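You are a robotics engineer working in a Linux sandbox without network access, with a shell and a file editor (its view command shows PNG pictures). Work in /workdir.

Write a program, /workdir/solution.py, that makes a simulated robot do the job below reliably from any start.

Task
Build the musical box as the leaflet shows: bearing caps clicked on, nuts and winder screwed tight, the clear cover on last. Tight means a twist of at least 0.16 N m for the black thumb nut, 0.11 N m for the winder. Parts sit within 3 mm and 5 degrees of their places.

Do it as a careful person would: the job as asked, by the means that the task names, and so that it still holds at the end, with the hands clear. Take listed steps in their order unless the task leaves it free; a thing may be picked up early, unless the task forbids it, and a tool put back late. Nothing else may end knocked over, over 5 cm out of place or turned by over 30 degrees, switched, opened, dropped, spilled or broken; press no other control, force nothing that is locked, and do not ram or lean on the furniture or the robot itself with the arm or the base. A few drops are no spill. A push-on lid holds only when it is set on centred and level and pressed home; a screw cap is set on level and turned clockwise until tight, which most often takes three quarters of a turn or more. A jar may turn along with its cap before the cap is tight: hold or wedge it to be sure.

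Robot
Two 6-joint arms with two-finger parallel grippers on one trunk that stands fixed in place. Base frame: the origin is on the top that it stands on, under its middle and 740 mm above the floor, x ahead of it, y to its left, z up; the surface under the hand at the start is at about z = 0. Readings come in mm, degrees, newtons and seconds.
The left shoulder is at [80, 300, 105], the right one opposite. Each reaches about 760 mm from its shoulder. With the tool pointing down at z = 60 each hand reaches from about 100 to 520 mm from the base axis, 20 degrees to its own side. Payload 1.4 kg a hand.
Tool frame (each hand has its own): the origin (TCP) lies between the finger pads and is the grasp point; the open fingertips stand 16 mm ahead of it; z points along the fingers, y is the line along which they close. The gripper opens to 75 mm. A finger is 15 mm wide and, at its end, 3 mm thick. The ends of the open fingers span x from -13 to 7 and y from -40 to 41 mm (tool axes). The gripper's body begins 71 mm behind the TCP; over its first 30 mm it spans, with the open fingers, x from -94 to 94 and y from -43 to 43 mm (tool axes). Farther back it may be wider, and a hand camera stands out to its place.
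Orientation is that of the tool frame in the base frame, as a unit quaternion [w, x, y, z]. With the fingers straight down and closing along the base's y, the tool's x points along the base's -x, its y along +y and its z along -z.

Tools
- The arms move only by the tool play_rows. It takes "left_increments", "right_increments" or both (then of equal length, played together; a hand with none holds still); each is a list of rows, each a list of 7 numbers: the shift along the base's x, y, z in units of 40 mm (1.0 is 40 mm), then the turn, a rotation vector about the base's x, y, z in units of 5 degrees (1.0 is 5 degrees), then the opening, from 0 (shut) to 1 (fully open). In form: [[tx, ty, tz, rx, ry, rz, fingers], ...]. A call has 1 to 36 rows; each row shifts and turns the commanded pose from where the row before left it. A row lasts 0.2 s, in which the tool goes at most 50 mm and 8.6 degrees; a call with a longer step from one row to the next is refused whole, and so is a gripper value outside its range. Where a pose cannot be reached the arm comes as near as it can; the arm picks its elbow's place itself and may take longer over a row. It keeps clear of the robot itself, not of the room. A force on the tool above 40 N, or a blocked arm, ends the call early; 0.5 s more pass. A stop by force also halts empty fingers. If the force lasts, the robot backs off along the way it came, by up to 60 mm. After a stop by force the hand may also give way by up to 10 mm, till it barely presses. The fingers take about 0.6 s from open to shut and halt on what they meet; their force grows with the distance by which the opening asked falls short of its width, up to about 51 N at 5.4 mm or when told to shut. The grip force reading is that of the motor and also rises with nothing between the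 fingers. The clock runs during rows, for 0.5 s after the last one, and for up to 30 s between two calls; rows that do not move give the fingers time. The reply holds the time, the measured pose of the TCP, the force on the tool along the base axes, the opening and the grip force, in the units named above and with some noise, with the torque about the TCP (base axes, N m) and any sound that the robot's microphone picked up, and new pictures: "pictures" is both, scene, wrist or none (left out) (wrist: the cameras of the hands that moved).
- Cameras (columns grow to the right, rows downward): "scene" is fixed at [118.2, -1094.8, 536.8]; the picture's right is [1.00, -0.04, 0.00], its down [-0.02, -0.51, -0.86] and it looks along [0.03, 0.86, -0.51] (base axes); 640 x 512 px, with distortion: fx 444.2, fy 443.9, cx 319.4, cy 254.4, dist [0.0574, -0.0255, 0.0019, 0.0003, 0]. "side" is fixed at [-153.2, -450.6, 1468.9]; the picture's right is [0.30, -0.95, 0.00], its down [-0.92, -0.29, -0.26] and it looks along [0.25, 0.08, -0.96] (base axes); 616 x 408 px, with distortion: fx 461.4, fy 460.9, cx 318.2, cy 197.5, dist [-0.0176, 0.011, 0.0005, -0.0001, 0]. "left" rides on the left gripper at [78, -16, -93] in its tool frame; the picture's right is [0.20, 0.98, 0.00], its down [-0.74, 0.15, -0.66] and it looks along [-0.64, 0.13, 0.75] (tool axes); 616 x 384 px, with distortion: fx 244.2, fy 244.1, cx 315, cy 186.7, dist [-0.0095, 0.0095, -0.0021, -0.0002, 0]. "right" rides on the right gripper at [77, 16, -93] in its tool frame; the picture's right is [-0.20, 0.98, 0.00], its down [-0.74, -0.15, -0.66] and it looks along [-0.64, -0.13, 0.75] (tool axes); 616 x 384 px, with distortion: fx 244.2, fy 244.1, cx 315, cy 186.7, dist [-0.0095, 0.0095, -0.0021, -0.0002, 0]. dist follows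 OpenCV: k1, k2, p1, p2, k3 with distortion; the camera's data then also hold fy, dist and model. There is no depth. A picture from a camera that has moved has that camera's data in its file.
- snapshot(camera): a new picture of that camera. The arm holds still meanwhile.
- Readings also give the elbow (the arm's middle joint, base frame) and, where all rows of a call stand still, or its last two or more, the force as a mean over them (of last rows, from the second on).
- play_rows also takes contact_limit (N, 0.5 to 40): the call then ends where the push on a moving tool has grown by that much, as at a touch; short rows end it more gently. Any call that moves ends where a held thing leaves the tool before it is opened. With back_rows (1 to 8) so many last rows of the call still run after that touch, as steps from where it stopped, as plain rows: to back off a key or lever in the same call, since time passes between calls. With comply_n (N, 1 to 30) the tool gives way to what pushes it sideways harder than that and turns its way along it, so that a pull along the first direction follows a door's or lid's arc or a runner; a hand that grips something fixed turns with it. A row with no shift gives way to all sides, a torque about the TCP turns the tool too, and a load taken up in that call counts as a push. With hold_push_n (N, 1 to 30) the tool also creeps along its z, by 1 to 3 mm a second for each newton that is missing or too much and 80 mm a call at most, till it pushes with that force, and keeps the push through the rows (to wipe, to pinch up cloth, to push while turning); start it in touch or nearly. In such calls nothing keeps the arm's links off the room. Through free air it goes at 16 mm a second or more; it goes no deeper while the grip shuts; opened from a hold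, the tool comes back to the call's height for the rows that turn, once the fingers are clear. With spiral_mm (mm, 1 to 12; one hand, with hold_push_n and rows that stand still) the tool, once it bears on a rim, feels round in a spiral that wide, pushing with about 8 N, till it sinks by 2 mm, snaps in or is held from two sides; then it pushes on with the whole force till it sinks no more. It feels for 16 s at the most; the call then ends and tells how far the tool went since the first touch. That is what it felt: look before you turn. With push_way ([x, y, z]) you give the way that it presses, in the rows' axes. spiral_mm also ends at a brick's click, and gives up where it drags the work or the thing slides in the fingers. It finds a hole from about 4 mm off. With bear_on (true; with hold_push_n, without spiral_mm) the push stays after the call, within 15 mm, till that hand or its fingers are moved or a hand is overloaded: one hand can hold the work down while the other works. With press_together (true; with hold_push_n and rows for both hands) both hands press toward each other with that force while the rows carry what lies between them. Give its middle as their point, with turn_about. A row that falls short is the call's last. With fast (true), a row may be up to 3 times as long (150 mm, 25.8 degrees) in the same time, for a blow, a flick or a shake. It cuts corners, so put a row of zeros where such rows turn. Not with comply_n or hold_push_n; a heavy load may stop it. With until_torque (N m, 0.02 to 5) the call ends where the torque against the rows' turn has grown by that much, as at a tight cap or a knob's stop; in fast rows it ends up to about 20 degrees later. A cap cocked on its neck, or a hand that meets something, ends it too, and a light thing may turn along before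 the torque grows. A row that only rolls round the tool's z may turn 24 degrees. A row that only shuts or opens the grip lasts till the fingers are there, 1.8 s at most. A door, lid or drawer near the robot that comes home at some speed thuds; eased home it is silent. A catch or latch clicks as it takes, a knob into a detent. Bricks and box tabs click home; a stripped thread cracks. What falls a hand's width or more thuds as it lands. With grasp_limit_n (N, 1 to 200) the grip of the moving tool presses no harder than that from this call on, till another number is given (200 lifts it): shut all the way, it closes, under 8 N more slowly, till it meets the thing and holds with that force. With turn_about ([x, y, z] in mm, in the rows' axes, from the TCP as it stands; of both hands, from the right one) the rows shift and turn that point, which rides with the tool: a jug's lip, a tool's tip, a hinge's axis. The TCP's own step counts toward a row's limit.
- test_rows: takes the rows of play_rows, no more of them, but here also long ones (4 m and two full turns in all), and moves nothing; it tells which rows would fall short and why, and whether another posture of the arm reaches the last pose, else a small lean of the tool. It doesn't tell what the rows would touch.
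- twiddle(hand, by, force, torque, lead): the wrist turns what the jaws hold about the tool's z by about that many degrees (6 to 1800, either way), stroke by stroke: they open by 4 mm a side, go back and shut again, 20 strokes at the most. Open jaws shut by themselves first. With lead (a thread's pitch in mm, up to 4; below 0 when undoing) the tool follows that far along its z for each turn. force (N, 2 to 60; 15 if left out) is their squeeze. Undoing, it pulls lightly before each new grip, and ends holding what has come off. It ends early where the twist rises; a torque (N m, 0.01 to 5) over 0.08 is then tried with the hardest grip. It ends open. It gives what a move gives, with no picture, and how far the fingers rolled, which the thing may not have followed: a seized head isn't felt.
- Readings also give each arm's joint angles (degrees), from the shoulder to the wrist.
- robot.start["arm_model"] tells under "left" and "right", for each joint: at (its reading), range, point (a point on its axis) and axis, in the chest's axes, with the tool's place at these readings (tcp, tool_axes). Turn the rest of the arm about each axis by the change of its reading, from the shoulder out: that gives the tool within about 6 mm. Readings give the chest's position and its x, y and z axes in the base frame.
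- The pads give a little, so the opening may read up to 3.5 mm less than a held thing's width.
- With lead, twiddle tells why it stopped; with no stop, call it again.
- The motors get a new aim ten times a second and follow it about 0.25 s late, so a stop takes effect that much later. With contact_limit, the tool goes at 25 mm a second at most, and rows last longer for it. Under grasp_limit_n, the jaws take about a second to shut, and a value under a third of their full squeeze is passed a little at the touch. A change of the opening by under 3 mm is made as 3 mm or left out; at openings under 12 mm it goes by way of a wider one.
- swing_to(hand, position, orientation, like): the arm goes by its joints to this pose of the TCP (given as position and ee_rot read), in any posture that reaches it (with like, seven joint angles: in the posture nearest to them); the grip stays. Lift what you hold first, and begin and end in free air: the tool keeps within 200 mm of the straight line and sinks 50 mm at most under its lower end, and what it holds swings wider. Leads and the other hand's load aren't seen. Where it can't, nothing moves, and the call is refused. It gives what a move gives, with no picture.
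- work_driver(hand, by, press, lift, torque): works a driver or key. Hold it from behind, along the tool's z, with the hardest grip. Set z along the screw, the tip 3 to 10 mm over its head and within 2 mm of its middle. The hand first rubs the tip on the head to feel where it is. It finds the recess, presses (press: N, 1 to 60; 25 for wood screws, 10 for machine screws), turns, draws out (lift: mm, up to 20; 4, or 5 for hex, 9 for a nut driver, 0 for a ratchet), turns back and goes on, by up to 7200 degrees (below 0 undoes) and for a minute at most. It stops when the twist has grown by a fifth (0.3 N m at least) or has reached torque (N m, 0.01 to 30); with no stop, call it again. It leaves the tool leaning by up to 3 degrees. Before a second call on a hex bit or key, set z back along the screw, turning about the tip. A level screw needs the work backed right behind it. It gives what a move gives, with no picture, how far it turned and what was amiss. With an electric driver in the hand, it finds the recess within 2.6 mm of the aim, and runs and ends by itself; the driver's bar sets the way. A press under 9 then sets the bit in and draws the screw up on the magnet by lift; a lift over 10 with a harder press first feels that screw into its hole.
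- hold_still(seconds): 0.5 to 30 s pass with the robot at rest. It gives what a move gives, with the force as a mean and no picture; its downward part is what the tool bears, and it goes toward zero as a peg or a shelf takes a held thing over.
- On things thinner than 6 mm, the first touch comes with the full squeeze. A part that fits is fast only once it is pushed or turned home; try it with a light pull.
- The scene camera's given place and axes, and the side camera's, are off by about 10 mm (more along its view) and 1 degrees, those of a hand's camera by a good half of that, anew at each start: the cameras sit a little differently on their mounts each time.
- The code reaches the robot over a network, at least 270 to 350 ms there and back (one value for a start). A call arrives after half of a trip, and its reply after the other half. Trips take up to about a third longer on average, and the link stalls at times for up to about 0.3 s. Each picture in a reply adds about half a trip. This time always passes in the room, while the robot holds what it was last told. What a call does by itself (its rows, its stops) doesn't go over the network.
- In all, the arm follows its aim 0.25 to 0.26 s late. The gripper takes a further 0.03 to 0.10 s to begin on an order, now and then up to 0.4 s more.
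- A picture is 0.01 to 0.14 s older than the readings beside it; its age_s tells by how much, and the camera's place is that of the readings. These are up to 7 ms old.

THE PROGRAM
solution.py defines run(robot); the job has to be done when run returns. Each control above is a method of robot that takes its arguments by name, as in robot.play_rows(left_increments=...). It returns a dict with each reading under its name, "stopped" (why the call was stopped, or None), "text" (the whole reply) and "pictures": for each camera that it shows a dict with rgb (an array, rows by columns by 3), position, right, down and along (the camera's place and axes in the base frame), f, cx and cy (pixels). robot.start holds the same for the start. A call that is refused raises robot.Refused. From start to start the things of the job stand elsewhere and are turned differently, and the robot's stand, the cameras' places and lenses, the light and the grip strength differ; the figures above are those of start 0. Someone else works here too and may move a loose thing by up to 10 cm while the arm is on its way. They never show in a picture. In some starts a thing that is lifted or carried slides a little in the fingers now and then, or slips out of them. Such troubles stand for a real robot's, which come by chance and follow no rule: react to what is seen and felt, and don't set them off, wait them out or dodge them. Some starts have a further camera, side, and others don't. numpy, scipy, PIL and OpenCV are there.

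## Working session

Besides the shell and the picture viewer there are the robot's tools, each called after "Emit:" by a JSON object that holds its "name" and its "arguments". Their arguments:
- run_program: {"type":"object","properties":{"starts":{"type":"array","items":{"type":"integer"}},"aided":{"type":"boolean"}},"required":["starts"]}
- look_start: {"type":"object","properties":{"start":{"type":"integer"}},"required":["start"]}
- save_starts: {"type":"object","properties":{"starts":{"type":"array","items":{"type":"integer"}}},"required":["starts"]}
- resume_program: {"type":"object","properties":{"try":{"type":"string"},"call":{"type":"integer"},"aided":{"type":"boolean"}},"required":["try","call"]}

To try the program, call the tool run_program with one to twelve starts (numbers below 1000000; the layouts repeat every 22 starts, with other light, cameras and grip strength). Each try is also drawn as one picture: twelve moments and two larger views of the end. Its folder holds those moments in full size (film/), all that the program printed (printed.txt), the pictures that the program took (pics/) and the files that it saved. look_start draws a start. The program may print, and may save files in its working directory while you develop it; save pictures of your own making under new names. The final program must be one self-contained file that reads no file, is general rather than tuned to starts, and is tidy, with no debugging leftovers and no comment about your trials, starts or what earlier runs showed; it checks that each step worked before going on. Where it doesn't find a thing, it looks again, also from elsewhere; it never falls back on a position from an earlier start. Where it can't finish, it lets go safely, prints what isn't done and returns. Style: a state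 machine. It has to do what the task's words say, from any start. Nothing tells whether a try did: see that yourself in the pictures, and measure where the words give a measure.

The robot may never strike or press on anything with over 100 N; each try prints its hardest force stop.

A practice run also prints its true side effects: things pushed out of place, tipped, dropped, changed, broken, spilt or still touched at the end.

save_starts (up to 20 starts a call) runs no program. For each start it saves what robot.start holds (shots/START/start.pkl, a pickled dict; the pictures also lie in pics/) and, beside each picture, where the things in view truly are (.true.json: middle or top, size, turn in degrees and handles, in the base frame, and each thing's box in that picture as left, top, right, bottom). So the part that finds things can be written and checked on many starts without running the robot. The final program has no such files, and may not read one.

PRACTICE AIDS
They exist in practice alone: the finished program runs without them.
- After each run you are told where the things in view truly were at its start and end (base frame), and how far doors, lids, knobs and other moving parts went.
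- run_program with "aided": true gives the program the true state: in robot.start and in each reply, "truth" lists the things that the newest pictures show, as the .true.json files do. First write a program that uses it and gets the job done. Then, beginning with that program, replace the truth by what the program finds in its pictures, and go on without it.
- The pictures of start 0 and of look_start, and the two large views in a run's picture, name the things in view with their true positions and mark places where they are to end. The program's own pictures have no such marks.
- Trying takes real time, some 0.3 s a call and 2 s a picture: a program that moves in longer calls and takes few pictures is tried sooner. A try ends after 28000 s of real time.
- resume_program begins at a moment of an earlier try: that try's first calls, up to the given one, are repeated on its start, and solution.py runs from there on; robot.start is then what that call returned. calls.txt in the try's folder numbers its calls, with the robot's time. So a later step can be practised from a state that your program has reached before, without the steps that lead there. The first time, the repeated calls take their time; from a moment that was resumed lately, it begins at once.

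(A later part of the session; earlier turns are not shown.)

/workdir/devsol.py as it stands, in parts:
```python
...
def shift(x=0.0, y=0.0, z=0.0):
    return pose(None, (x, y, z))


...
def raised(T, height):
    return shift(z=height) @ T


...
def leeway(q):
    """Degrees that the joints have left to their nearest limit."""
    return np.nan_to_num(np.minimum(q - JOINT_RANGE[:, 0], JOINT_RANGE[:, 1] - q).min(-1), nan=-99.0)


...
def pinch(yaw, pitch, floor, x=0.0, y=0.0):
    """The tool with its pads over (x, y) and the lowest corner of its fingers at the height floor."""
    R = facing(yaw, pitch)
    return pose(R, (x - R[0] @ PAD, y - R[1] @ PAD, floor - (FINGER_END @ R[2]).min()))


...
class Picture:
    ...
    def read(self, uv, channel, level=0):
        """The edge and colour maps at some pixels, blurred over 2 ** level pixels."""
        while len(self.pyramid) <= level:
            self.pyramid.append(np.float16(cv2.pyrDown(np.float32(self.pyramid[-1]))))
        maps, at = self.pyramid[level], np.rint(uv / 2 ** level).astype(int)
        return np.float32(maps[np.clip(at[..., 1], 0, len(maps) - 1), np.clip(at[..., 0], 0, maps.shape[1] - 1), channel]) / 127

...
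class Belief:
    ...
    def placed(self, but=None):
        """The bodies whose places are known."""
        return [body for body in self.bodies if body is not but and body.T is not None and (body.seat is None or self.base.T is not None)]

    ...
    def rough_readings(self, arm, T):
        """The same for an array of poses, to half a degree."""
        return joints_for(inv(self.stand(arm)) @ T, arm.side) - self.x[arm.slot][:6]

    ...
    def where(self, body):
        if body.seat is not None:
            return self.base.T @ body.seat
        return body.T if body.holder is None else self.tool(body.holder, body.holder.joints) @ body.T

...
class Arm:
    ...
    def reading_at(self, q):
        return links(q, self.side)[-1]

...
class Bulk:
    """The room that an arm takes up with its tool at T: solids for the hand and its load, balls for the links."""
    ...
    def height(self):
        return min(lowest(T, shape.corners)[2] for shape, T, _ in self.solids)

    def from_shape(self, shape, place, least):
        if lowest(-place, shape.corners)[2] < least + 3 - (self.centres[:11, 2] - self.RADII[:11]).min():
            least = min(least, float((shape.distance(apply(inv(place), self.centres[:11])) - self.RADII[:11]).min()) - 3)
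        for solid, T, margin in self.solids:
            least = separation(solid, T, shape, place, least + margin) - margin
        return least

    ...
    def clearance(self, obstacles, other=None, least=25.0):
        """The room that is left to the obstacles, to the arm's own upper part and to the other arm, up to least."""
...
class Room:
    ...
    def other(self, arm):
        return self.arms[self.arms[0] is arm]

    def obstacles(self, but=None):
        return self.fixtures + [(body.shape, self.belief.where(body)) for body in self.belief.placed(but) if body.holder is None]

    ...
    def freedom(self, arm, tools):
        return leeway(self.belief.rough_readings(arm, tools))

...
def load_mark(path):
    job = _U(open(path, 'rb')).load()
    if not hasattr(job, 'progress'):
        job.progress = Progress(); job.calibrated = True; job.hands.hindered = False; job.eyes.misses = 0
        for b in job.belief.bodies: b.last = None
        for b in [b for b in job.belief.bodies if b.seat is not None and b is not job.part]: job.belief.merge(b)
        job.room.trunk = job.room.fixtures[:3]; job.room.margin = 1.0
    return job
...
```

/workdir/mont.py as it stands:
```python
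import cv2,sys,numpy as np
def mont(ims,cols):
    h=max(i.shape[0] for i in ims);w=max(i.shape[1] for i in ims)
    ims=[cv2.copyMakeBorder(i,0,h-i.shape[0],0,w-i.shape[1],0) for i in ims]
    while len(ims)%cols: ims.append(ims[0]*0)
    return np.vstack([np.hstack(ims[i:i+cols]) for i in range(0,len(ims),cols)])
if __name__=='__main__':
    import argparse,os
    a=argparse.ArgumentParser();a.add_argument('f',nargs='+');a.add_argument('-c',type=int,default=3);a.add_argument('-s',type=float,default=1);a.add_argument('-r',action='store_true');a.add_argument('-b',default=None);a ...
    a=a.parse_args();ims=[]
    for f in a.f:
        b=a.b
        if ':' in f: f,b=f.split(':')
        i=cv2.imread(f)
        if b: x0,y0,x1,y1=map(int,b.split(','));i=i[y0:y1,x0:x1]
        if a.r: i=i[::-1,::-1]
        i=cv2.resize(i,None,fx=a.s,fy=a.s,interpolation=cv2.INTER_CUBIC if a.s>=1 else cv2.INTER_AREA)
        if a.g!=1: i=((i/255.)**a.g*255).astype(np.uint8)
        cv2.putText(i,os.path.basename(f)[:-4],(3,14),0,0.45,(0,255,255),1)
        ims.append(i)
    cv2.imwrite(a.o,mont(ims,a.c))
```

```bash
cd /workdir; cat /tmp/mock_all.txt | grep -v built; awk '/^== GRASP cylinder/{f=1} f' runs/018_start22/log.txt | head -90 | cut -c1-210
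```

```text
1 calls 378 t 761 cpu 69 tight {} tests 57
2 calls 331 t 692 cpu 61 tight {295: -1} tests 37
3 calls 371 t 783 cpu 62 tight {} tests 45
4 calls 350 t 756 cpu 61 tight {} tests 38
5 calls 342 t 695 cpu 71 tight {} tests 56
9 calls 409 t 810 cpu 53 tight {} tests 72
10 calls 320 t 680 cpu 40 tight {} tests 42
13 calls 423 t 773 cpu 51 tight {} tests 99
14 calls 349 t 693 cpu 90 tight {} tests 60
20 calls 311 t 673 cpu 41 tight {} tests 35
21 calls 312 t 662 cpu 52 tight {} tests 34
6 calls 349 t 747 cpu 55 tight {} tests 38
7 calls 364 t 728 cpu 85 tight {} tests 78
8 calls 331 t 673 cpu 59 tight {} tests 51
11 calls 314 t 673 cpu 46 tight {} tests 28
12 calls 366 t 735 cpu 55 tight {} tests 55
15 calls 359 t 743 cpu 47 tight {} tests 47
16 calls 366 t 770 cpu 67 tight {} tests 49
17 calls 398 t 798 cpu 54 tight {} tests 61
18 calls 340 t 713 cpu 34 tight {} tests 42
19 calls 298 t 625 cpu 30 tight {} tests 39
== GRASP cylinder  [call 24, setbacks 0, cpu 56, rss 254]
#25 t102 l n20 [-31.1 644.2  37.9   0.5  16.   85.5]  -> p [175.4, 466.7, 171.3] F [0.3, 0.8, 1.0] M [0.0, 0.01, 0.04] gap 0.0 39.2  
#27 t106 r n15 [-178.8  -29.2 -112.9   12.4  -13.7  -92.7] pictu=wrist -> p [-3.5, -491.8, 57.1] F [-0.5, -0.2, -0.3] M [-0.01, -0.01, 0.02] gap 42.1 0.1  
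    meas cylinder sup 0.60 share 0.81 surp 0.9 [0.83 0.93 0.78] [2.12 0.97 0.67 0.14 0.22 0.1 ]
#28 t108 r n2 [ 2.3  0.9 -7.2  0.3  0.2  0.1] pictu=wrist -> p [-1.4, -491.3, 49.5] F [0.3, -0.3, -0.9] M [0.01, 0.02, -0.03] gap 42.1 0.1  
    meas cylinder sup 0.55 share 0.80 surp 2.8 [0.87 0.94 0.78] [ 0.5  -0.48  0.06  0.1   0.08  0.17]
#29 t110 r n6 [ -0.1  -0.5 -21.9   0.3   0.2   0.2] conta=5.0 -> p [-0.3, -492.9, 26.7] F [1.0, 0.7, 0.3] M [-0.02, -0.02, 0.02] gap 42.1 0.1  
#30 t112 r n1 [0. 0. 0. 0. 0. 0.]  -> p [-0.3, -492.8, 26.8] F [-0.3, 0.6, 0.2] M [-0.02, 0.09, 0.04] gap 27.3 50.8  
#31 t114 r n4 [ 1.1  1.  30.2 -0.  -0.   0. ] pictu=wrist -> p [0.6, -491.7, 56.0] F [0.0, 0.1, -1.2] M [-0.03, -0.01, 0.01] gap 0.0 39.4 STOP row 4 (right hand): the held thing left the tool; the commanded pos
!! SETBACK it slipped out of the fingers @ play < probe < glide < lift < take < grasp
== RECOVER cylinder  [call 31, setbacks 1, cpu 58, rss 254]
#32 t116 r n5 [ 1.1  1.  30.2 -0.  -0.   0. ]  -> p [1.4, -490.7, 85.8] F [-0.1, 0.2, -1.1] M [-0.01, -0.03, 0.02] gap 0.0 39.1  
== LOCATE cylinder  [call 32, setbacks 1, cpu 58, rss 254]
== SEARCH cylinder  [call 32, setbacks 1, cpu 58, rss 254]
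    spot None 0 pics 0.0 s
!! SETBACK it is not to be found @ search
== RECOVER cylinder  [call 32, setbacks 2, cpu 58, rss 254]
#33 t118 r n5 [ 1.1  1.1 30.1 -0.  -0.   0. ]  -> p [3.1, -490.0, 115.4] F [0.9, -0.2, -0.4] M [-0.02, 0.01, 0.02] gap 0.0 39.7  
== LOCATE cylinder  [call 33, setbacks 2, cpu 58, rss 254]
== SEARCH cylinder  [call 33, setbacks 2, cpu 58, rss 254]
    spot None 0 pics 0.0 s
!! SETBACK it is not to be found @ search
== RECOVER cylinder  [call 33, setbacks 3, cpu 58, rss 254]
#34 t120 r n5 [ 1.1  1.1 30.  -0.  -0.   0. ]  -> p [4.2, -487.5, 146.0] F [0.2, -0.9, 0.0] M [-0.04, 0.06, 0.01] gap 0.0 39.4  
== LOCATE cylinder  [call 34, setbacks 3, cpu 58, rss 254]
== SEARCH cylinder  [call 34, setbacks 3, cpu 58, rss 254]
#36 t123 r n10 [ 16.2  49.6  24.2 -12.6   9.1  68.3] pictu=wrist -> p [20.6, -439.5, 170.6] F [-0.1, 1.0, 0.5] M [-0.03, -0.02, -0.03] gap 0.0 38.8  
#38 t126 r n8 [119.6  20.6  -0.4   0.    0.3  50.1] pictu=wrist -> p [138.7, -417.7, 169.1] F [0.1, 1.1, -0.2] M [-0.02, 0.06, -0.02] gap 0.0 39.3  
#40 t129 r n8 [ 63.9 102.7   1.1   0.   -0.2  50.3] pictu=wrist -> p [202.2, -315.3, 170.8] F [-1.2, -0.2, 0.4] M [0.02, 0.0, 0.01] gap 0.0 39.1  
#42 t133 r n8 [-39.  114.9  -0.6   0.   -0.   49.8] pictu=wrist -> p [164.5, -200.3, 169.8] F [-0.2, -0.6, -0.3] M [0.01, -0.01, 0.0] gap 0.0 39.2  
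#44 t136 r n8 [-114.5   43.4    0.4    0.1   -0.    49.9] pictu=wrist -> p [49.6, -157.7, 170.8] F [-0.2, -0.8, 0.3] M [-0.02, -0.01, -0.03] gap 0.0 39.3  
#47 t139 r n7 [138.3 165.1 -35.6  -0.2   2.  -30.1] pictu=wrist -> p [187.5, 7.2, 137.1] F [-0.5, 0.7, 1.4] M [0.0, 0.0, 0.0] gap 0.0 39.2  
#48 t142 r n5 [ 137.  -104.9   -1.9    0.1   -0.   -30.2] pictu=wrist -> p [323.9, -96.6, 134.5] F [0.7, 0.7, 0.4] M [-0.01, 0.0, -0.03] gap 0.0 39.1  
#49 t144 r n6 [  68.8 -189.4    0.7    0.2    0.   -35.1] pictu=wrist -> p [393.7, -286.7, 133.5] F [-0.8, -0.9, -0.3] M [-0.01, -0.02, 0.0] gap 0.0 38.8  
#50 t147 r n7 [ -69.8 -216.4    1.7   -0.2   -0.   -40. ] pictu=wrist -> p [325.7, -502.3, 134.1] F [0.4, -0.5, 0.3] M [0.0, -0.02, 0.01] gap 0.0 39.6  
#51 t149 r n5 [-151.    38.5   35.9    0.9   -1.1  -39.8]  -> p [174.3, -464.7, 171.9] F [0.6, -0.9, 0.3] M [0.01, -0.01, -0.01] gap 0.0 39.5  
#52 t153 l n17 [  31.5 -292.3   -1.1    0.4    0.1 -120.1] pictu=wrist -> p [206.5, 173.8, 169.2] F [-0.5, 0.6, 0.0] M [0.04, 0.0, 0.02] gap 0.0 38.4  
#54 t156 l n7 [-114.7  -64.4    1.     0.3   -0.2  -40.3] pictu=wrist -> p [90.0, 110.0, 171.7] F [0.1, 0.3, 0.2] M [-0.01, -0.01, 0.0] gap 0.0 38.6  
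    spot [  78 -350   99] 11 pics 0.8 s
    SEEK False 8 guesses 2 s
        0.00 False [  55.65 -306.7   105.38] up [0.38 0.32 0.87]
        0.00 False [  71.19 -299.74  123.04] up [-0.71  0.29  0.64]
        0.00 False [  44.12 -300.85  109.66] up [-0.39  0.51  0.77]
        0.00 False [  23.46 -306.37   89.76] up [-0.14 -0.    0.99]
    spot [ 510 -620   45] 11 pics 0.6 s
#55 t167 l n21 [ 84.7 353.8  -1.7  -0.9   0.3 160. ]  -> p [176.1, 463.1, 167.5] F [-0.4, 0.9, 0.2] M [0.0, 0.0, -0.05] gap 0.0 38.8  
#56 t170 r n9 [ 308.7 -138.6  -18.5  -20.9  -25.4   20.5] pictu=wrist -> p [482.1, -601.4, 155.1] F [-0.7, 1.3, -0.5] M [0.04, -0.01, 0.0] gap 0.0 39.4  
    spot [ 531 -637   56] 12 pics 0.1 s
#57 t172 r n5 [ 37.   -4.8   7.8   0.8  -0.3 -29.7] pictu=wrist -> p [520.1, -606.6, 162.2] F [-3.2, 1.6, -0.8] M [-0.01, -0.04, 0.0] gap 0.0 39.6  
    spot [ 548 -646   57] 13 pics 0.1 s
#58 t175 r n5 [ -0.6 -21.8   2.9  -0.8   0.6  29.5] pictu=wrist -> p [517.9, -629.1, 163.4] F [-0.5, -0.3, 0.3] M [0.02, 0.0, -0.03] gap 0.0 39.1  
    spot [ 551 -651   62] 14 pics 0.1 s
    SEEK False 8 guesses 4 s
        0.01 True [ 553.3  -582.1   111.99] up [ 0.03 -0.    1.  ]
        0.01 False [ 574.44 -679.45  110.18] up [-0.01 -0.02  1.  ]
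        0.01 False [ 557.34 -602.19  106.4 ] up [-0.06 -0.02  1.  ]
        0.00 False [ 545.92 -570.9   115.7 ] up [0.02 0.01 1.  ]
    spot [  12 -350   75] 11 pics 0.9 s
    SEEK False 8 guesses 3 s
        0.01 False [  27.63 -373.44   83.76] up [-0.15  0.03  0.99]
        0.00 False [  65.58 -297.42  119.74] up [-0.67 -0.45  0.59]
        0.00 False [  60.1  -320.81  119.93] up [-0.69  0.24  0.68]
        0.00 False [  77.58 -302.01  110.49] up [-0.51  0.47  0.72]
  FOUND cylinder [   2.71 -479.76   15.22] yaw 35 merit 0.37
  find took 3 s
== PLAN cylinder  [call 58, setbacks 3, cpu 78, rss 406]
   leg GRASP right 7 last part at [   2.71 -479.76   15.22] cpu 0.0
== GRASP cylinder  [call 59, setbacks 3, cpu 78, rss 406]
#60 t192 r n20 [-519.9  131.7 -106.5   40.7   -9.8 -112.4] pictu=wrist -> p [-0.0, -497.4, 57.0] F [-0.5, -0.4, 0.3] M [0.04, 0.01, 0.04] gap 42.1 0.2  
    meas cylinder sup 0.56 share 0.81 surp 1.0 [0.83 0.92 0.75] [ 3.67  0.64  0.76  0.06 -0.2   1.09]
#61 t194 r n2 [ 0.5  2.3 -7.7  0.7 -0.2  1. ] pictu=wrist -> p [1.2, -495.3, 49.3] F [0.4, 0.5, 0.2] M [0.03, -0.02, -0.02] gap 42.1 0.1  
    meas cylinder sup 0.55 share 0.79 surp 1.7 [0.85 0.95 0.75] [-0.12  0.26  0.11  0.09 -0.08  0.12]
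#62 t196 r n6 [ -1.7  -0.4 -22.   -0.1   0.1   0.2] conta=5.0 -> p [-1.7, -496.2, 28.6] F [0.5, -0.1, 1.5] M [-0.01, 0.01, -0.04] gap 42.1 0.1  
#63 t197 r n1 [0. 0. 0. 0. 0. 0.]  -> p [-1.5, -495.8, 28.1] F [0.7, 0.0, -0.5] M [-0.05, 0.01, -0.01] gap 27.3 50.8  
#64 t199 r n4 [ 1.1  1.  30.2 -0.  -0.   0. ] pictu=wrist -> p [-1.6, -497.1, 57.2] F [0.0, -0.1, -1.9] M [0.0, -0.01, 0.01] gap 27.3 51.0  
    meas cylinder sup 0.68 share 0.68 surp 2.7 [0.82 0.95 0.81] [-0.34 -0.07  2.45  0.06 -1.46 -0.61]
    wide cylinder sup 0.70 share 0.67 surp 0.8 [] [-0.29 -0.1   2.98  0.33 -1.76 -0.63]
== PLAN cylinder  [call 64, setbacks 3, cpu 79, rss 406]
   leg INSERT right * last part at [   4.38 -478.6    46.12] cpu 0.0
== INSERT cylinder  [call 64, setbacks 3, cpu 79, rss 406]
#65 t206 r n17 [304.  331.6  36.8   2.6  13.7  55.5] pictu=wrist -> p [304.8, -165.0, 92.7] F [0.3, 0.4, -2.3] M [0.0, 0.02, 0.02] gap 27.3 51.3  
      off [ 2.36  1.74 26.85] tilt 0.4
    meas cylinder sup 0.67 share 0.68 surp 1.9 [0.89 0.97 0.92] [ 0.17  0.02 -0.68 -0.05  0.9   0.4 ]
    wide cylinder sup 0.68 share 0.70 surp 0.3 [] [ 0.15 -0.03 -0.79 -0.18  0.98  0.57]
    meas base sup 0.66 share 0.33 surp 3.9 [] [-1.94  1.31  1.73  0.41 -0.19  0.18]
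#66 t208 r n3 [-4.6 -0.3  2.1  1.5 -0.2 -0.6] conta=15.0 -> p [300.7, -165.6, 93.9] F [0.3, 0.2, -0.8] M [0.01, -0.02, 0.01] gap 27.3 50.8  
      off [ 0.42  1.01 26.17] tilt 0.4
#67 t210 r n4 [ -0.4   0.3 -11.2   0.3  -0.1   0.3] conta=8.0 pictu=wrist -> p [299.9, -165.9, 84.3] F [-0.3, -0.5, -0.7] M [0.02, 0.01, 0.01] gap 27.3 50.7  
      off [-0.51  0.78 16.68] tilt 0.2
    meas cylinder sup 0.69 share 0.71 surp 0.5 [0.86 0.9  0.76] [-0.06 -0.01 -0.05 -0.03 -0.01  0.12]
```

```bash
cd /workdir && awk '/^== INSERT comb/{f=1} f' runs/018_start22/log.txt | head -52 | cut -c1-230; echo; grep -E "JUDGE|insp" runs/018_start2[23]/log.txt | cut -c9-200
```

```text
== INSERT comb  [call 187, setbacks 0, cpu 127, rss 406]
#188 t441 r n10 [-125.3  243.8   45.2    2.6    2.1    0.2] pictu=wrist -> p [249.6, -157.7, 106.8] F [0.6, 0.1, -1.7] M [0.01, -0.01, 0.05] gap 53.4 51.5  
      off [ 3.26  1.97 37.15] tilt 0.8
    meas comb sup 0.65 share 0.93 surp 1.7 [0.79 1.   1.  ] [-0.03  0.33 -0.24 -0.13 -0.39  0.28]
    wide comb sup 0.67 share 0.93 surp 0.7 [] [ 0.26  0.74 -1.05  0.57 -1.09  0.38]
    meas base sup 0.59 share 0.25 surp 1.8 [] [-0.34 -0.54  0.51  0.16  0.15  0.16]
#189 t443 r n2 [-3.2 -2.7 -2.1 -0.5  0.6 -0.2] conta=15.0 -> p [245.9, -160.4, 104.2] F [0.4, -0.4, -1.3] M [0.0, -0.02, -0.02] gap 53.4 50.8  
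      off [-0.5  -0.07 34.25] tilt 0.3
#190 t444 r n3 [ 0.5  0.1 -8.5  0.3 -0.  -0.2] conta=8.0 pictu=wrist -> p [245.9, -161.0, 96.1] F [-0.5, 0.2, -1.0] M [0.05, 0.01, 0.0] gap 53.4 50.6  
      off [-0.58 -0.76 26.14] tilt 0.1
    meas comb sup 0.64 share 0.93 surp 0.3 [0.77 0.59 0.14] [-0.02  0.    0.09  0.05 -0.03 -0.01]
    wide comb sup 0.64 share 0.94 surp 1.1 [] [ 0.4   0.48 -0.78  0.8  -0.59 -0.11]
    meas base sup 0.60 share 0.30 surp 2.0 [] [ 0.07 -0.63  0.15 -0.1   0.08 -0.12]
#191 t446 r n2 [ 0.7  0.5 -2.5 -0.1 -0.   0.2] conta=15.0 -> p [246.6, -161.0, 93.3] F [0.1, -0.2, -1.2] M [-0.01, -0.02, -0.02] gap 53.4 50.9  
      off [-0.05 -0.54 23.44] tilt 0.1
#192 t448 r n2 [ 0.   0.5  0.3  0.  -0.   0.2] conta=15.0 -> p [246.2, -160.2, 93.7] F [0.9, -0.2, -1.7] M [0.01, 0.0, -0.03] gap 53.4 51.0  
      off [-0.36  0.32 23.79] tilt 0.3
#193 t450 r n6 [ 0.4 -0.2 -8.1 -0.2  0.2 -0.1] conta=6.0 -> p [245.6, -159.7, 85.5] F [-0.5, 0.0, 0.1] M [-0.04, -0.02, 0.01] gap 53.4 51.3  
      off [-0.93  0.59 15.65] tilt 0.2
#194 t451 r n2 [-0.   0.  -1.7 -0.   0.   0. ] conta=6.0 -> p [245.1, -159.9, 83.9] F [-0.8, -0.2, -1.6] M [0.0, -0.03, 0.03] gap 53.4 50.8  
      off [-1.48  0.37 14.05] tilt 0.1
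#195 t452 r n2 [0. 0. 0. 0. 0. 0.]  -> p [244.6, -160.4, 83.9] F [-0.8, -1.3, -0.3] M [0.02, 0.04, -0.02] gap 60.5 0.0  
#196 t454 r n4 [ 0.1 -0.6 30.  -0.  -0.  -0. ] pictu=wrist -> p [245.4, -161.0, 111.8] F [-1.1, -0.5, -0.1] M [0.02, -0.01, 0.02] gap 60.5 0.1  
== VERIFY comb  [call 196, setbacks 0, cpu 129, rss 406]
    meas base sup 0.59 share 0.41 surp 1.0 [] [ 0.16 -0.08  0.21 -0.11  0.01  0.04]
    insp [-0.62  0.3   3.74  0.23 14.88 -0.24] [(0.71, np.float64(0.84), 0.96)]
#197 t458 r n14 [  6.7   2.6  42.3  10.9 -12.  -99. ] pictu=wrist -> p [251.9, -157.4, 156.8] F [-0.6, 0.4, -0.1] M [0.02, 0.02, 0.0] gap 60.5 0.1  
    meas base sup 0.59 share 0.53 surp 2.4 [] [ 1.49 -0.73 -0.52 -0.18 -0.15 -0.29]
    insp [ 0.23 -0.53  6.36 -1.84  9.4  -1.46] [(0.62, np.float64(0.83), 0.91), (0.67, np.float64(0.8), 0.64)]
#198 t462 r n8 [-27.3 -22.6  -5.1   6.5 -23.7  48. ] pictu=wrist -> p [224.6, -181.3, 150.5] F [0.3, 0.0, 0.4] M [0.03, -0.02, -0.04] gap 60.5 0.0  
    meas base sup 0.57 share 0.48 surp 0.8 [] [-0.09  0.18  0.02  0.05  0.11 -0.1 ]
    insp [-0.79 -0.15  4.93  0.13 15.07  0.16] [(0.71, np.float64(0.85), 0.95), (0.78, np.float64(0.8), 0.68), (0.78, np.float64(0.83), 0.38)]
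#200 t467 r n13 [ 42.1   7.7   1.5  -0.6  40.9 -84.8] pictu=wrist -> p [267.4, -173.5, 153.0] F [0.2, 0.5, -0.2] M [0.0, -0.03, -0.01] gap 60.5 0.0  
    meas base sup 0.64 share 0.43 surp 1.4 [] [ 0.02  0.33  0.05  0.06  0.06 -0.28]
    insp [-0.83 -0.35  5.25  0.07 14.96  0.13] [(0.7, np.float64(0.85), 0.95), (0.79, np.float64(0.8), 0.68), (0.78, np.float64(0.83), 0.38), (0.73, np.float64(0.63), 0.96)]
!! SETBACK it does not sit in its place @ judge < verify
== RECOVER comb  [call 200, setbacks 1, cpu 132, rss 406]
== LOCATE comb  [call 200, setbacks 1, cpu 132, rss 406]
== PLAN comb  [call 200, setbacks 1, cpu 132, rss 406]
!! SETBACK no hand can pick it up @ plan
== RECOVER comb  [call 200, setbacks 2, cpu 133, rss 406]
== LOCATE comb  [call 200, setbacks 2, cpu 133, rss 406]
== SEARCH comb  [call 200, setbacks 2, cpu 133, rss 406]
#201 t472 r n13 [-61.6 -22.3  23.1   0.3 -16.1  88.9] pictu=wrist -> p [205.9, -196.7, 175.4] F [0.4, 0.6, 1.0] M [0.0, -0.09, -0.01] gap 60.5 0.0  
    meas base sup 0.56 share 0.67 surp 1.4 [] [-0.07  0.84  0.21 -0.02 -0.06  0.11]
    meas brake sup 0.59 share 0.86 surp 0.6 [0.64 1.   0.97] [-0.89  0.76 -0.04  0.11 -0.06 -0.12]
    meas cover sup 0.65 share 0.76 surp 1.6 [0.5  0.99 0.48] [-0.77 -1.36 -1.1  -0.06  0.14 -0.09]
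#202 t475 r n6 [-11.6  39.2   1.2  -0.2   2.4 -39.4] pictu=wrist -> p [194.1, -157.1, 177.9] F [-0.3, -0.9, -0.8] M [-0.04, -0.02, -0.03] gap 60.5 0.0  
    meas base sup 0.56 share 0.70 surp 0.9 [] [ 0.26 -0.19  0.15 -0.01 -0.13 -0.1 ]
    meas brake sup 0.60 share 0.39 surp 0.6 [0.66 1.   0.84] [ 0.26  1.05 -0.23  0.01 -0.   -0.62]
    meas cover sup 0.63 share 0.67 surp 1.7 [0.45 0.99 0.45] [ 0.94  0.89 -1.06 -0.13  0.1  -0.25]
    spot [287.74  49.71 103.  ] 2 pics 0.1 s

_start22/log.txt:    insp [ 0.67 -0.78 -0.07  1.29 -0.2   0.8 ] [(0.65, np.float64(0.71), 0.87)]
_start22/log.txt:    JUDGE NEXT_STEP [ 0.76  0.67 -0.2 ] misfit [1.02 0.2  0.82]
_start22/log.txt:    insp [-0.01 -0.55  1.05  1.1  -1.3  -1.08] [(0.73, np.float64(0.32), 0.75)]
_start22/log.txt:    JUDGE NEXT_STEP [-0.01 -0.55  1.05] misfit [0.55 1.05 2.01]
_start22/log.txt:    insp [ 0.63 -0.42  1.25  1.26 -0.06 -0.07] [(0.63, np.float64(0.69), 0.69)]
_start22/log.txt:    JUDGE NEXT_STEP [-0.63  0.42  1.25] misfit [0.76 1.25 1.27]
_start22/log.txt:    insp [-0.62  0.3   3.74  0.23 14.88 -0.24] [(0.71, np.float64(0.84), 0.96)]
_start22/log.txt:    insp [ 0.23 -0.53  6.36 -1.84  9.4  -1.46] [(0.62, np.float64(0.83), 0.91), (0.67, np.float64(0.8), 0.64)]
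_start22/log.txt:    insp [-0.79 -0.15  4.93  0.13 15.07  0.16] [(0.71, np.float64(0.85), 0.95), (0.78, np.float64(0.8), 0.68), (0.78, np.float64(0.83), 0.38)]
_start22/log.txt:    insp [-0.83 -0.35  5.25  0.07 14.96  0.13] [(0.7, np.float64(0.85), 0.95), (0.79, np.float64(0.8), 0.68), (0.78, np.float64(0.83), 0.38), (0.73, np.float64(0.63), 0.96)]
_start23/log.txt:    insp [ 0.54  0.03 -0.37 -0.28 -0.07 -0.2 ] [(0.69, np.float64(0.52), 0.82)]
_start23/log.txt:    JUDGE NEXT_STEP [ 0.04  0.54 -0.37] misfit [0.54 0.37 0.21]
_start23/log.txt:    insp [-0.22 -0.33 -0.43  1.28 -0.38 -2.09] [(0.7, np.float64(0.32), 0.57)]
_start23/log.txt:    insp [-0.31 -0.93  0.56 -0.55  1.49 -1.83] [(0.72, np.float64(0.29), 0.55), (0.72, np.float64(0.67), 0.69)]
_start23/log.txt:    JUDGE NEXT_STEP [-0.31 -0.93  0.56] misfit [0.98 0.56 2.43]
_start23/log.txt:    insp [-0.03 -0.11  0.98  0.97 -0.91 -1.18] [(0.67, np.float64(0.64), 0.45)]
_start23/log.txt:    JUDGE NEXT_STEP [0.03 0.11 0.98] misfit [0.11 0.98 1.78]
_start23/log.txt:    insp [-0.43  0.81  0.78 -0.16 -0.09 -0.06] [(0.65, np.float64(0.86), 0.84)]
_start23/log.txt:    JUDGE NEXT_STEP [-0.43  0.81  0.78] misfit [0.91 0.78 0.19]
_start23/log.txt:    insp [-0.63 -0.45 -0.67  1.69 -0.52  0.  ] [(0.78, np.float64(0.59), 0.93)]
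_start23/log.txt:    JUDGE NEXT_STEP [ 0.63  0.45 -0.67] misfit [0.78 0.67 1.77]
_start23/log.txt:    insp [ 0.05 -0.34 -0.36 -0.02  0.89 -0.64] [(0.7, np.float64(0.68), 0.27)]
_start23/log.txt:    JUDGE NEXT_STEP [ 0.25 -0.24 -0.86] misfit [0.34 0.86 0.89]
_start23/log.txt:    insp [-0.06 -0.54 -0.36 -1.43 -0.05  0.07] [(0.71, np.float64(0.68), 0.35)]
_start23/log.txt:    JUDGE NEXT_STEP [ 0.34 -0.43 -0.23] misfit [0.55 0.23 1.43]
```

```bash
cd /workdir && awk '/^== PLAN barrel/{f=1} f' runs/018_start23/log.txt | grep -v -E "meas|^        0" | head -75 | cut -c1-250; grep -n -A3 "PLAN barrel" runs/016_start1/log.txt | cut -c1-200 | head; grep -E "FOUND" runs/018_start23/log.txt | head -20
```

```text
== PLAN barrel  [call 301, setbacks 0, cpu 126, rss 282]
#302 test 26 left hand would fall short: row 26 (row 26: the arm would meet the robot's body; short by 7.0 mm and 0.0 degrees; no clear posture reaches the last pose from here; it does with the tool turned by [-10
#303 test 25 left hand would fall short: row 25 (row 25: the arm would meet the robot's body; short by 10.0 mm and 0.0 degrees; no clear posture reaches the last pose from here; it does with the tool turned by [6.
#304 test 26 left hand would fall short: row 25, 26 (row 25: the arm would meet the robot's body; short by 19.0 mm and 5.0 degrees; no clear posture reaches the last pose from here; it does with the tool turned by
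#305 test 26 left hand would fall short: row 26 (row 26: the arm would meet the robot's body; short by 7.0 mm and 0.0 degrees; no clear posture reaches the last pose from here; it does with the tool turned by [-10
#306 test 25 left hand would fall short: row 25 (row 25: the arm would meet the robot's body; short by 10.0 mm and 0.0 degrees; no clear posture reaches the last pose from here; it does with the tool turned by [6.
#307 test 26 left hand would fall short: row 25, 26 (row 25: the arm would meet the robot's body; short by 19.0 mm and 5.0 degrees; no clear posture reaches the last pose from here; it does with the tool turned by
!! SETBACK no hand can pick it up @ plan
== RECOVER barrel  [call 307, setbacks 1, cpu 132, rss 298]
#308 t867 l n5 [ 0.1  0.3 30.   0.  -0.   0. ]  -> p [237.6, 95.5, 146.4] F [-0.4, -0.3, -0.3] M [0.0, -0.01, 0.0] gap 37.6 0.1  
== LOCATE barrel  [call 308, setbacks 1, cpu 132, rss 298]
== SEARCH barrel  [call 308, setbacks 1, cpu 132, rss 298]
#309 t872 l n17 [-123.5 -285.3   -5.   -14.3  -32.8 -122. ] pictu=wrist -> p [111.8, -188.1, 141.7] F [-0.3, 1.3, 0.2] M [-0.01, 0.01, 0.0] gap 37.6 0.0  
#310 t875 l n8 [ 76.7  -1.7 -15.3 -10.8   1.8 -49.8] pictu=wrist -> p [190.0, -191.1, 125.5] F [2.0, -2.1, 0.1] M [0.03, -0.01, -0.01] gap 37.6 0.1  
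    spot [ 124.67 -251.07    8.  ] 2 pics 0.2 s
#312 t878 l n4 [-59.  -58.6 -40.6  -0.1   1.3  19.3] pictu=wrist -> p [131.1, -247.5, 84.5] F [-0.3, 1.1, 0.0] M [0.03, 0.02, -0.01] gap 37.6 0.1  
    spot [ 121.67 -248.07    9.  ] 3 pics 0.0 s
#316 t885 l n19 [  2.5  -3.1  -0.4   0.7   5.5 -28.5] pictu=wrist -> p [134.1, -251.3, 84.8] F [0.1, 3.4, -1.1] M [-0.03, 0.01, -0.02] gap 37.6 0.1  
    spot [ 122.67 -249.07    8.  ] 4 pics 0.1 s
#321 t892 l n19 [-5.1  3.6 -0.1 -0.5 -5.5 29.1] pictu=wrist -> p [130.3, -246.5, 86.4] F [0.4, 0.3, -0.4] M [0.03, 0.0, -0.03] gap 37.6 0.2  
    spot [ 121.67 -250.07    7.  ] 5 pics 0.1 s
    SEEK True 22 guesses 6 s
== PLAN barrel  [call 321, setbacks 1, cpu 142, rss 298]
   leg GRASP left * [244. -32.   0.] part at [ 123.47 -250.77    0.  ] cpu 4.5
== GRASP barrel  [call 322, setbacks 1, cpu 146, rss 298]
#326 t911 l n23 [ -0.2  -8.9 -22.5  25.9  65.6 126.4] pictu=wrist -> p [130.6, -256.3, 63.6] F [0.5, -1.0, -0.5] M [-0.04, 0.01, -0.03] gap 50.4 0.0  
#327 t913 l n2 [-0.9  0.6 -8.5  0.1  0.4  0.7] pictu=wrist -> p [129.9, -256.1, 59.0] F [0.6, -1.4, 0.0] M [0.0, 0.02, 0.0] gap 50.4 0.0  left hand out of reach, approached as far as the arm can: row 1 (row 1: the arm would meet the robot's body; sho
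!! SETBACK the arm fell short @ play < probe < glide < take < grasp
== RECOVER barrel  [call 327, setbacks 2, cpu 148, rss 298]
#328 t914 l n3 [ 0.1  0.4 14.9  0.  -0.   0. ]  -> p [130.6, -255.7, 74.0] F [0.5, -0.7, 0.1] M [-0.01, -0.03, -0.01] gap 50.4 0.0  
== LOCATE barrel  [call 328, setbacks 2, cpu 148, rss 298]
== PLAN barrel  [call 328, setbacks 2, cpu 148, rss 298]
#329 test 26 left hand would fall short: row 25, 26 (row 25: the arm would meet the robot's body; short by 16.0 mm and 4.0 degrees; no clear posture reaches the last pose from here; it does with the tool turned by
#330 test 24 left hand would fall short: row 23, 24 (row 23: the arm would meet the robot's body; short by 29.0 mm and 7.0 degrees; no clear posture reaches the last pose from here)
#331 test 28 left hand would fall short: row 27, 28 (row 27: the arm would meet the robot's body; short by 21.0 mm and 6.0 degrees; another posture of the arm reaches the last pose)
#332 test 24 left hand would fall short: row 23, 24 (row 23: the arm would meet the robot's body; short by 35.0 mm and 7.0 degrees; no clear posture reaches the last pose from here)
#333 test 24 left hand would fall short: row 23, 24 (row 23: the arm would meet the robot's body; short by 35.0 mm and 8.0 degrees; no clear posture reaches the last pose from here)
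#334 test 28 left hand would fall short: row 27, 28 (row 27: the arm would meet the robot's body; short by 26.0 mm and 8.0 degrees; another posture of the arm reaches the last pose)
#335 test 26 left hand would fall short: row 25, 26 (row 25: the arm would meet the robot's body; short by 16.0 mm and 4.0 degrees; no clear posture reaches the last pose from here; it does with the tool turned by
#336 test 24 left hand would fall short: row 23, 24 (row 23: the arm would meet the robot's body; short by 29.0 mm and 7.0 degrees; no clear posture reaches the last pose from here)
#337 test 28 left hand would fall short: row 27, 28 (row 27: the arm would meet the robot's body; short by 21.0 mm and 6.0 degrees; another posture of the arm reaches the last pose)
#338 test 24 left hand would fall short: row 23, 24 (row 23: the arm would meet the robot's body; short by 35.0 mm and 7.0 degrees; no clear posture reaches the last pose from here)
#339 test 24 left hand would fall short: row 23, 24 (row 23: the arm would meet the robot's body; short by 35.0 mm and 8.0 degrees; no clear posture reaches the last pose from here)
#340 test 28 left hand would fall short: row 27, 28 (row 27: the arm would meet the robot's body; short by 26.0 mm and 8.0 degrees; another posture of the arm reaches the last pose)
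!! SETBACK no hand can pick it up @ plan
== RECOVER barrel  [call 340, setbacks 3, cpu 155, rss 298]
== LOCATE barrel  [call 340, setbacks 3, cpu 155, rss 298]
== SEARCH barrel  [call 340, setbacks 3, cpu 155, rss 298]
#345 t933 l n22 [-17.9  66.   68.1 -17.6 -65.  -96.6] pictu=wrist -> p [111.0, -190.7, 143.8] F [0.4, -2.4, 0.8] M [0.03, 0.0, -0.03] gap 50.4 0.1  
#346 t936 l n8 [ 75.9   1.2 -17.1 -11.1   1.5 -49.7] pictu=wrist -> p [188.6, -188.4, 126.0] F [0.6, -1.5, 0.5] M [0.0, -0.02, 0.0] gap 50.4 0.1  
    spot [ 123.26 -250.84    8.  ] 2 pics 0.2 s
#348 t939 l n4 [-59.1 -61.2 -40.9  -0.1   1.5  19.5] pictu=wrist -> p [130.1, -247.5, 87.8] F [0.2, 0.3, 1.0] M [0.01, 0.02, -0.06] gap 50.4 0.1  
    spot [ 122.26 -247.84    9.  ] 3 pics 0.0 s
#352 t946 l n19 [  4.   -2.9  -3.4   0.9   5.6 -28.4] pictu=wrist -> p [135.8, -249.1, 82.2] F [-0.1, 1.3, -1.2] M [0.0, 0.01, -0.01] gap 50.4 0.1  
    spot [ 121.26 -248.84    8.  ] 4 pics 0.1 s
#353 test 4 left hand would fall short: row 4 (row 4: the arm would meet the other arm; short by 4.0 mm and 7.0 degrees; no clear posture reaches the last pose from here; it does with the tool turned by [5.0, 11.
#354 test 16 left hand would fall short: row 16 (row 16: the arm would meet the other arm; short by 4.0 mm and 0.0 degrees; no clear posture reaches the last pose from here; it does with the tool turned by [5.0, 1
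#355 test 16 left hand would fall short: row 16 (row 16: the arm would meet the other arm; short by 4.0 mm and 1.0 degrees; no clear posture reaches the last pose from here; it does with the tool turned by [5.0, 1
#356 test 20 left hand would fall short: row 20 (row 20: the arm would meet the other arm; short by 4.0 mm and 0.0 degrees; no clear posture reaches the last pose from here; it does with the tool turned by [5.0, 1
#357 t953 l n17 [-8.3  1.5  2.8 -6.7 -4.7 27.7] pictu=wrist -> p [128.0, -245.0, 88.9] F [-0.5, 2.0, -0.5] M [-0.02, 0.0, -0.02] gap 50.4 0.0  left hand out of reach, approached as far as the arm can: row 16 (row 16: the arm would meet the other arm;
!! SETBACK the arm fell short @ play < follow < move < travel < look_at < look_again < look_closely < search
== RECOVER barrel  [call 357, setbacks 4, cpu 160, rss 298]
#358 t955 l n5 [ 0.4  0.7 29.9  0.  -0.   0. ]  -> p [128.2, -244.6, 118.7] F [0.0, 1.1, -0.3] M [-0.01, -0.05, 0.02] gap 50.4 0.0  
== LOCATE barrel  [call 358, setbacks 4, cpu 160, rss 298]
== SEARCH barrel  [call 358, setbacks 4, cpu 160, rss 298]
#359 t959 l n16 [-15.5  54.7  23.4  11.5  -5.   28.9] pictu=wrist -> p [111.5, -187.8, 141.1] F [-0.6, 1.8, -1.0] M [0.01, -0.01, 0.03] gap 50.4 0.1  
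#360 t962 l n8 [ 75.4  -1.7 -14.4 -11.1   1.4 -49.6] pictu=wrist -> p [187.9, -191.9, 127.0] F [-0.7, 1.1, -0.1] M [-0.04, -0.02, 0.0] gap 50.4 0.0  
#362 t968 l n17 [-136.9   -8.1    1.     0.7  -11.7   89.2] pictu=wrist -> p [48.5, -197.9, 128.8] F [0.0, 1.1, 0.2] M [0.0, 0.0, -0.02] gap 50.4 0.2  
    spot [ 123.26 -250.84    8.  ] 3 pics 0.2 s
#364 t974 l n16 [ 85.1 -54.1 -44.3  -0.1  10.8 -89. ] pictu=wrist -> p [135.4, -253.1, 83.6] F [-0.5, 1.0, -0.3] M [-0.01, -0.02, 0.03] gap 50.4 0.0  
    spot [ 122.26 -251.84    7.  ] 4 pics 0.0 s
#368 t981 l n20 [ -1.3  -1.2  -1.1   1.    2.7 -10.6] pictu=wrist -> p [133.4, -254.6, 81.8] F [0.2, 0.0, 0.1] M [-0.01, 0.0, 0.03] gap 50.4 0.1  
    spot [ 123.26 -252.84    6.  ] 5 pics 0.1 s
#371 t988 l n20 [ 0.2  0.7  0.4 -0.6 -2.2 10.1] pictu=wrist -> p [132.6, -253.9, 83.3] F [-1.0, 0.5, -0.2] M [0.0, -0.01, 0.0] gap 50.4 0.1  
    spot [ 122.26 -249.84    7.  ] 6 pics 0.1 s
  FOUND base [269.5  143.12   0.  ] yaw 0 merit 0.58
  FOUND leaflet [ 518.5  -118.72    0.  ] yaw -0 merit 0.31
  FOUND cylinder [ 99.26 -73.78  18.53] yaw 107 merit 0.59
  FOUND comb [ 286.68 -116.14   13.02] yaw -4 merit 0.72
  FOUND bar [ 347.53 -121.27   13.49] yaw -5 merit 0.73
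  FOUND barrel [ 125.78 -249.33    0.03] yaw -2 merit 0.72
  FOUND cover [439.11 139.93  -0.07] yaw -180 merit 0.35
  FOUND comb rest [ 305.51 -117.75   -0.02] yaw -4 merit 0.45
  FOUND cylinder rest [ 99.21 -73.32   0.07] yaw 107 merit 0.54
  FOUND cap [298.53 -18.97   4.98] yaw 9 merit 0.43
  FOUND cap [ 316.65 -259.44    4.94] yaw 151 merit 0.35
  FOUND nut [ 300.63 -203.4    -0.  ] yaw 3 merit 0.75
  FOUND nut [  16.36 -141.25    0.01] yaw 0 merit 0.71
  FOUND winder [ 226.94 -235.76    9.81] yaw -150 merit 0.57
  FOUND brake [444.05 -36.83  -0.02] yaw 21 merit 0.48
  FOUND wheel [ 421.58 -227.05    0.  ] yaw 0 merit 0.67grep: runs/016_start1/log.txt: No such file or directory
```

```bash
cd /workdir && ls runs/016_start1 | head -3; grep -h -E "^== PLAN barrel" -A8 runs/*_start1/log.txt | grep -E "leg|test" | cut -c1-200 | head; cat > /tmp/t.py <<'EOF'
exec(open('/workdir/rp.py').read())
job=load_mark('runs/018_start23/marks/0301_plan.pkl');B=job.belief;R=job.room;b=job.part
print(b.T[:3,3],[ (o.name,B.where(o)[:2,3].round()) for o in B.placed() if np.linalg.norm(B.where(o)[:2,3]-b.T[:2,3])<200])
ob=R.obstacles(b)
for arm in job.arms:
  park=Bulk(R.other(arm),R.other(arm).reading_at(PARKED),75)
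  print(arm.name)
  for pitch in (-40,-25,-12,0,10,20,30,40):
    row=[]
    for yaw in range(0,360,15):
        T=shift(*b.T[:3,3])@pinch(yaw,pitch,7);q=B.rough_readings(arm,T);l=min(leeway(q),R.freedom(arm,raised(T,30))+2)
        if l>2:
            k=Bulk(arm,T,50);row.append('%d:%d/h%d s%d o%d p%d'%(yaw,l,k.height(),k.clearance([]),min(k.from_shape(*o,25) for o in ob),k.clearance([],park)))
    print('  ',pitch,' | '.join(row))
EOF
python /tmp/t.py | cut -c1-420
```

```text
calls.txt
film
film.png
[ 124.68 -251.09    0.02] [('cylinder rest', array([ 99., -77.])), ('barrel', array([ 125., -251.])), ('winder', array([ 226., -237.]))]
right
   -40 0:13/h-2 s-8 o-11 p-8 | 15:12/h-2 s0 o-11 p0 | 30:11/h-2 s5 o-7 p5 | 45:12/h-2 s5 o-3 p5 | 60:12/h-2 s0 o-1 p0 | 75:13/h-2 s-8 o-1 p-8 | 90:14/h-2 s-15 o-3 p-15 | 105:15/h-2 s-6 o-7 p-6 | 120:16/h-2 s-3 o-8 p-3 | 135:17/h-2 s-12 o-16 p-12 | 150:17/h-2 s-18 o-20 p-18 | 165:16/h-2 s-29 o-31 p-29 | 180:12/h-2 s-30 o-36 p-30 | 195:3/h-2 s-39 o-37 p-39 | 225:5/h-2 s-50 o-37 p-50 | 240:9/h-2 s-38 o-37 p-38 | 255:12/
   -25 0:17/h7 s-25 o7 p-25 | 15:16/h7 s-18 o8 p-18 | 30:16/h7 s-13 o6 p-13 | 45:16/h7 s-14 o1 p-14 | 60:16/h7 s-18 o0 p-18 | 75:17/h7 s-24 o-2 p-24 | 90:17/h7 s-15 o-1 p-15 | 105:17/h7 s-8 o-4 p-8 | 120:17/h7 s-12 o-8 p-12 | 135:17/h7 s-19 o-13 p-19 | 150:15/h7 s-19 o-18 p-19 | 165:12/h7 s-31 o-27 p-31 | 180:7/h7 s-39 o-33 p-39 | 255:7/h7 s-38 o-33 p-38 | 270:12/h7 s-30 o-27 p-30 | 285:15/h7 s-19 o-18 p-19 | 300:17/
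   -12 0:19/h7 s-27 o7 p-27 | 15:20/h7 s-38 o12 p-38 | 30:20/h7 s-33 o6 p-33 | 45:20/h7 s-33 o1 p-33 | 60:20/h7 s-38 o0 p-38 | 75:19/h7 s-27 o-2 p-27 | 90:19/h7 s-19 o-1 p-19 | 105:18/h7 s-15 o-6 p-15 | 120:17/h7 s-20 o-11 p-20 | 135:16/h7 s-17 o-12 p-17 | 150:13/h7 s-22 o-15 p-22 | 165:10/h7 s-33 o-23 p-33 | 180:6/h7 s-45 o-29 p-45 | 195:2/h7 s-54 o-28 p-54 | 240:2/h7 s-53 o-28 p-53 | 255:6/h7 s-45 o-29 p-45 | 270:1
   0 0:21/h7 s-34 o4 p-34 | 15:22/h7 s-41 o12 p-41 | 30:22/h7 s-41 o6 p-41 | 45:22/h7 s-41 o1 p-41 | 60:22/h7 s-41 o-1 p-41 | 75:21/h7 s-33 o-2 p-33 | 90:20/h7 s-20 o-5 p-20 | 105:19/h7 s-20 o-10 p-20 | 120:17/h7 s-18 o-12 p-18 | 135:15/h7 s-18 o-12 p-18 | 150:12/h7 s-24 o-12 p-24 | 165:9/h7 s-34 o-20 p-34 | 255:6/h7 s-48 o-21 p-48 | 270:9/h7 s-34 o-20 p-34 | 285:12/h7 s-23 o-12 p-23 | 300:15/h7 s-18 o-12 p-18 | 315:
   10 0:21/h7 s-35 o-4 p-35 | 15:21/h7 s-51 o4 p-51 | 30:21/h7 s-51 o5 p-51 | 45:21/h7 s-51 o1 p-51 | 60:21/h7 s-50 o-1 p-50 | 75:21/h7 s-35 o-5 p-35 | 90:19/h7 s-30 o-10 p-30 | 105:17/h7 s-22 o-14 p-22 | 120:15/h7 s-19 o-12 p-19 | 135:12/h7 s-20 o-10 p-20 | 150:9/h7 s-23 o-11 p-23 | 285:10/h7 s-23 o-10 p-23 | 300:12/h7 s-20 o-10 p-20 | 315:15/h7 s-19 o-12 p-19 | 330:17/h7 s-22 o-14 p-22 | 345:19/h7 s-29 o-10 p-29
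   20 0:18/h7 s-38 o-10 p-38 | 15:18/h7 s-50 o-5 p-50 | 30:17/h7 s-54 o-4 p-54 | 45:17/h7 s-54 o-4 p-54 | 60:18/h7 s-50 o-5 p-50 | 75:18/h7 s-37 o-11 p-37 | 90:16/h7 s-33 o-16 p-33 | 105:13/h7 s-23 o-17 p-23 | 120:11/h7 s-21 o-12 p-21 | 135:5/h7 s-18 o-9 p-18 | 300:9/h7 s-18 o-9 p-18 | 315:11/h7 s-21 o-13 p-21 | 330:14/h7 s-24 o-17 p-24 | 345:17/h7 s-33 o-15 p-33
   30 0:14/h7 s-39 o-17 p-39 | 15:16/h7 s-36 o-20 p-36 | 30:12/h7 s-41 o-19 p-41 | 45:13/h7 s-41 o-19 p-41 | 60:16/h7 s-36 o-20 p-36 | 75:13/h7 s-39 o-17 p-39 | 90:10/h7 s-34 o-20 p-34 | 105:7/h7 s-23 o-17 p-23 | 315:3/h7 s-18 o-12 p-18 | 330:8/h7 s-23 o-18 p-23 | 345:11/h7 s-35 o-20 p-35
   40 0:3/h7 s-35 o-25 p-35 | 15:4/h7 s-34 o-29 p-34 | 45:5/h7 s-36 o-23 p-36 | 60:2/h7 s-34 o-29 p-34 | 75:2/h7 s-35 o-24 p-35 | 345:2/h7 s-33 o-23 p-33
left
   -40 30:18/h-2 s25 o-7 p25 | 165:18/h-2 s25 o-31 p-19
   -25 
   -12 
   0 
   10 
   20 
   30 240:32/h7 s25 o-1 p-23 | 255:40/h7 s25 o-3 p-27 | 270:44/h7 s25 o-7 p-29 | 285:44/h7 s25 o-7 p-17 | 300:39/h7 s25 o-7 p-11 | 315:30/h7 s25 o-12 p-19
   40 225:37/h7 s25 o1 p-1 | 240:52/h7 s25 o0 p-3 | 255:61/h7 s25 o-1 p-8 | 270:66/h7 s25 o-2 p-16 | 285:65/h7 s25 o-4 p-14 | 300:60/h7 s25 o-6 p-8 | 315:50/h7 s25 o-12 p-8 | 330:34/h7 s25 o-21 p-26
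```

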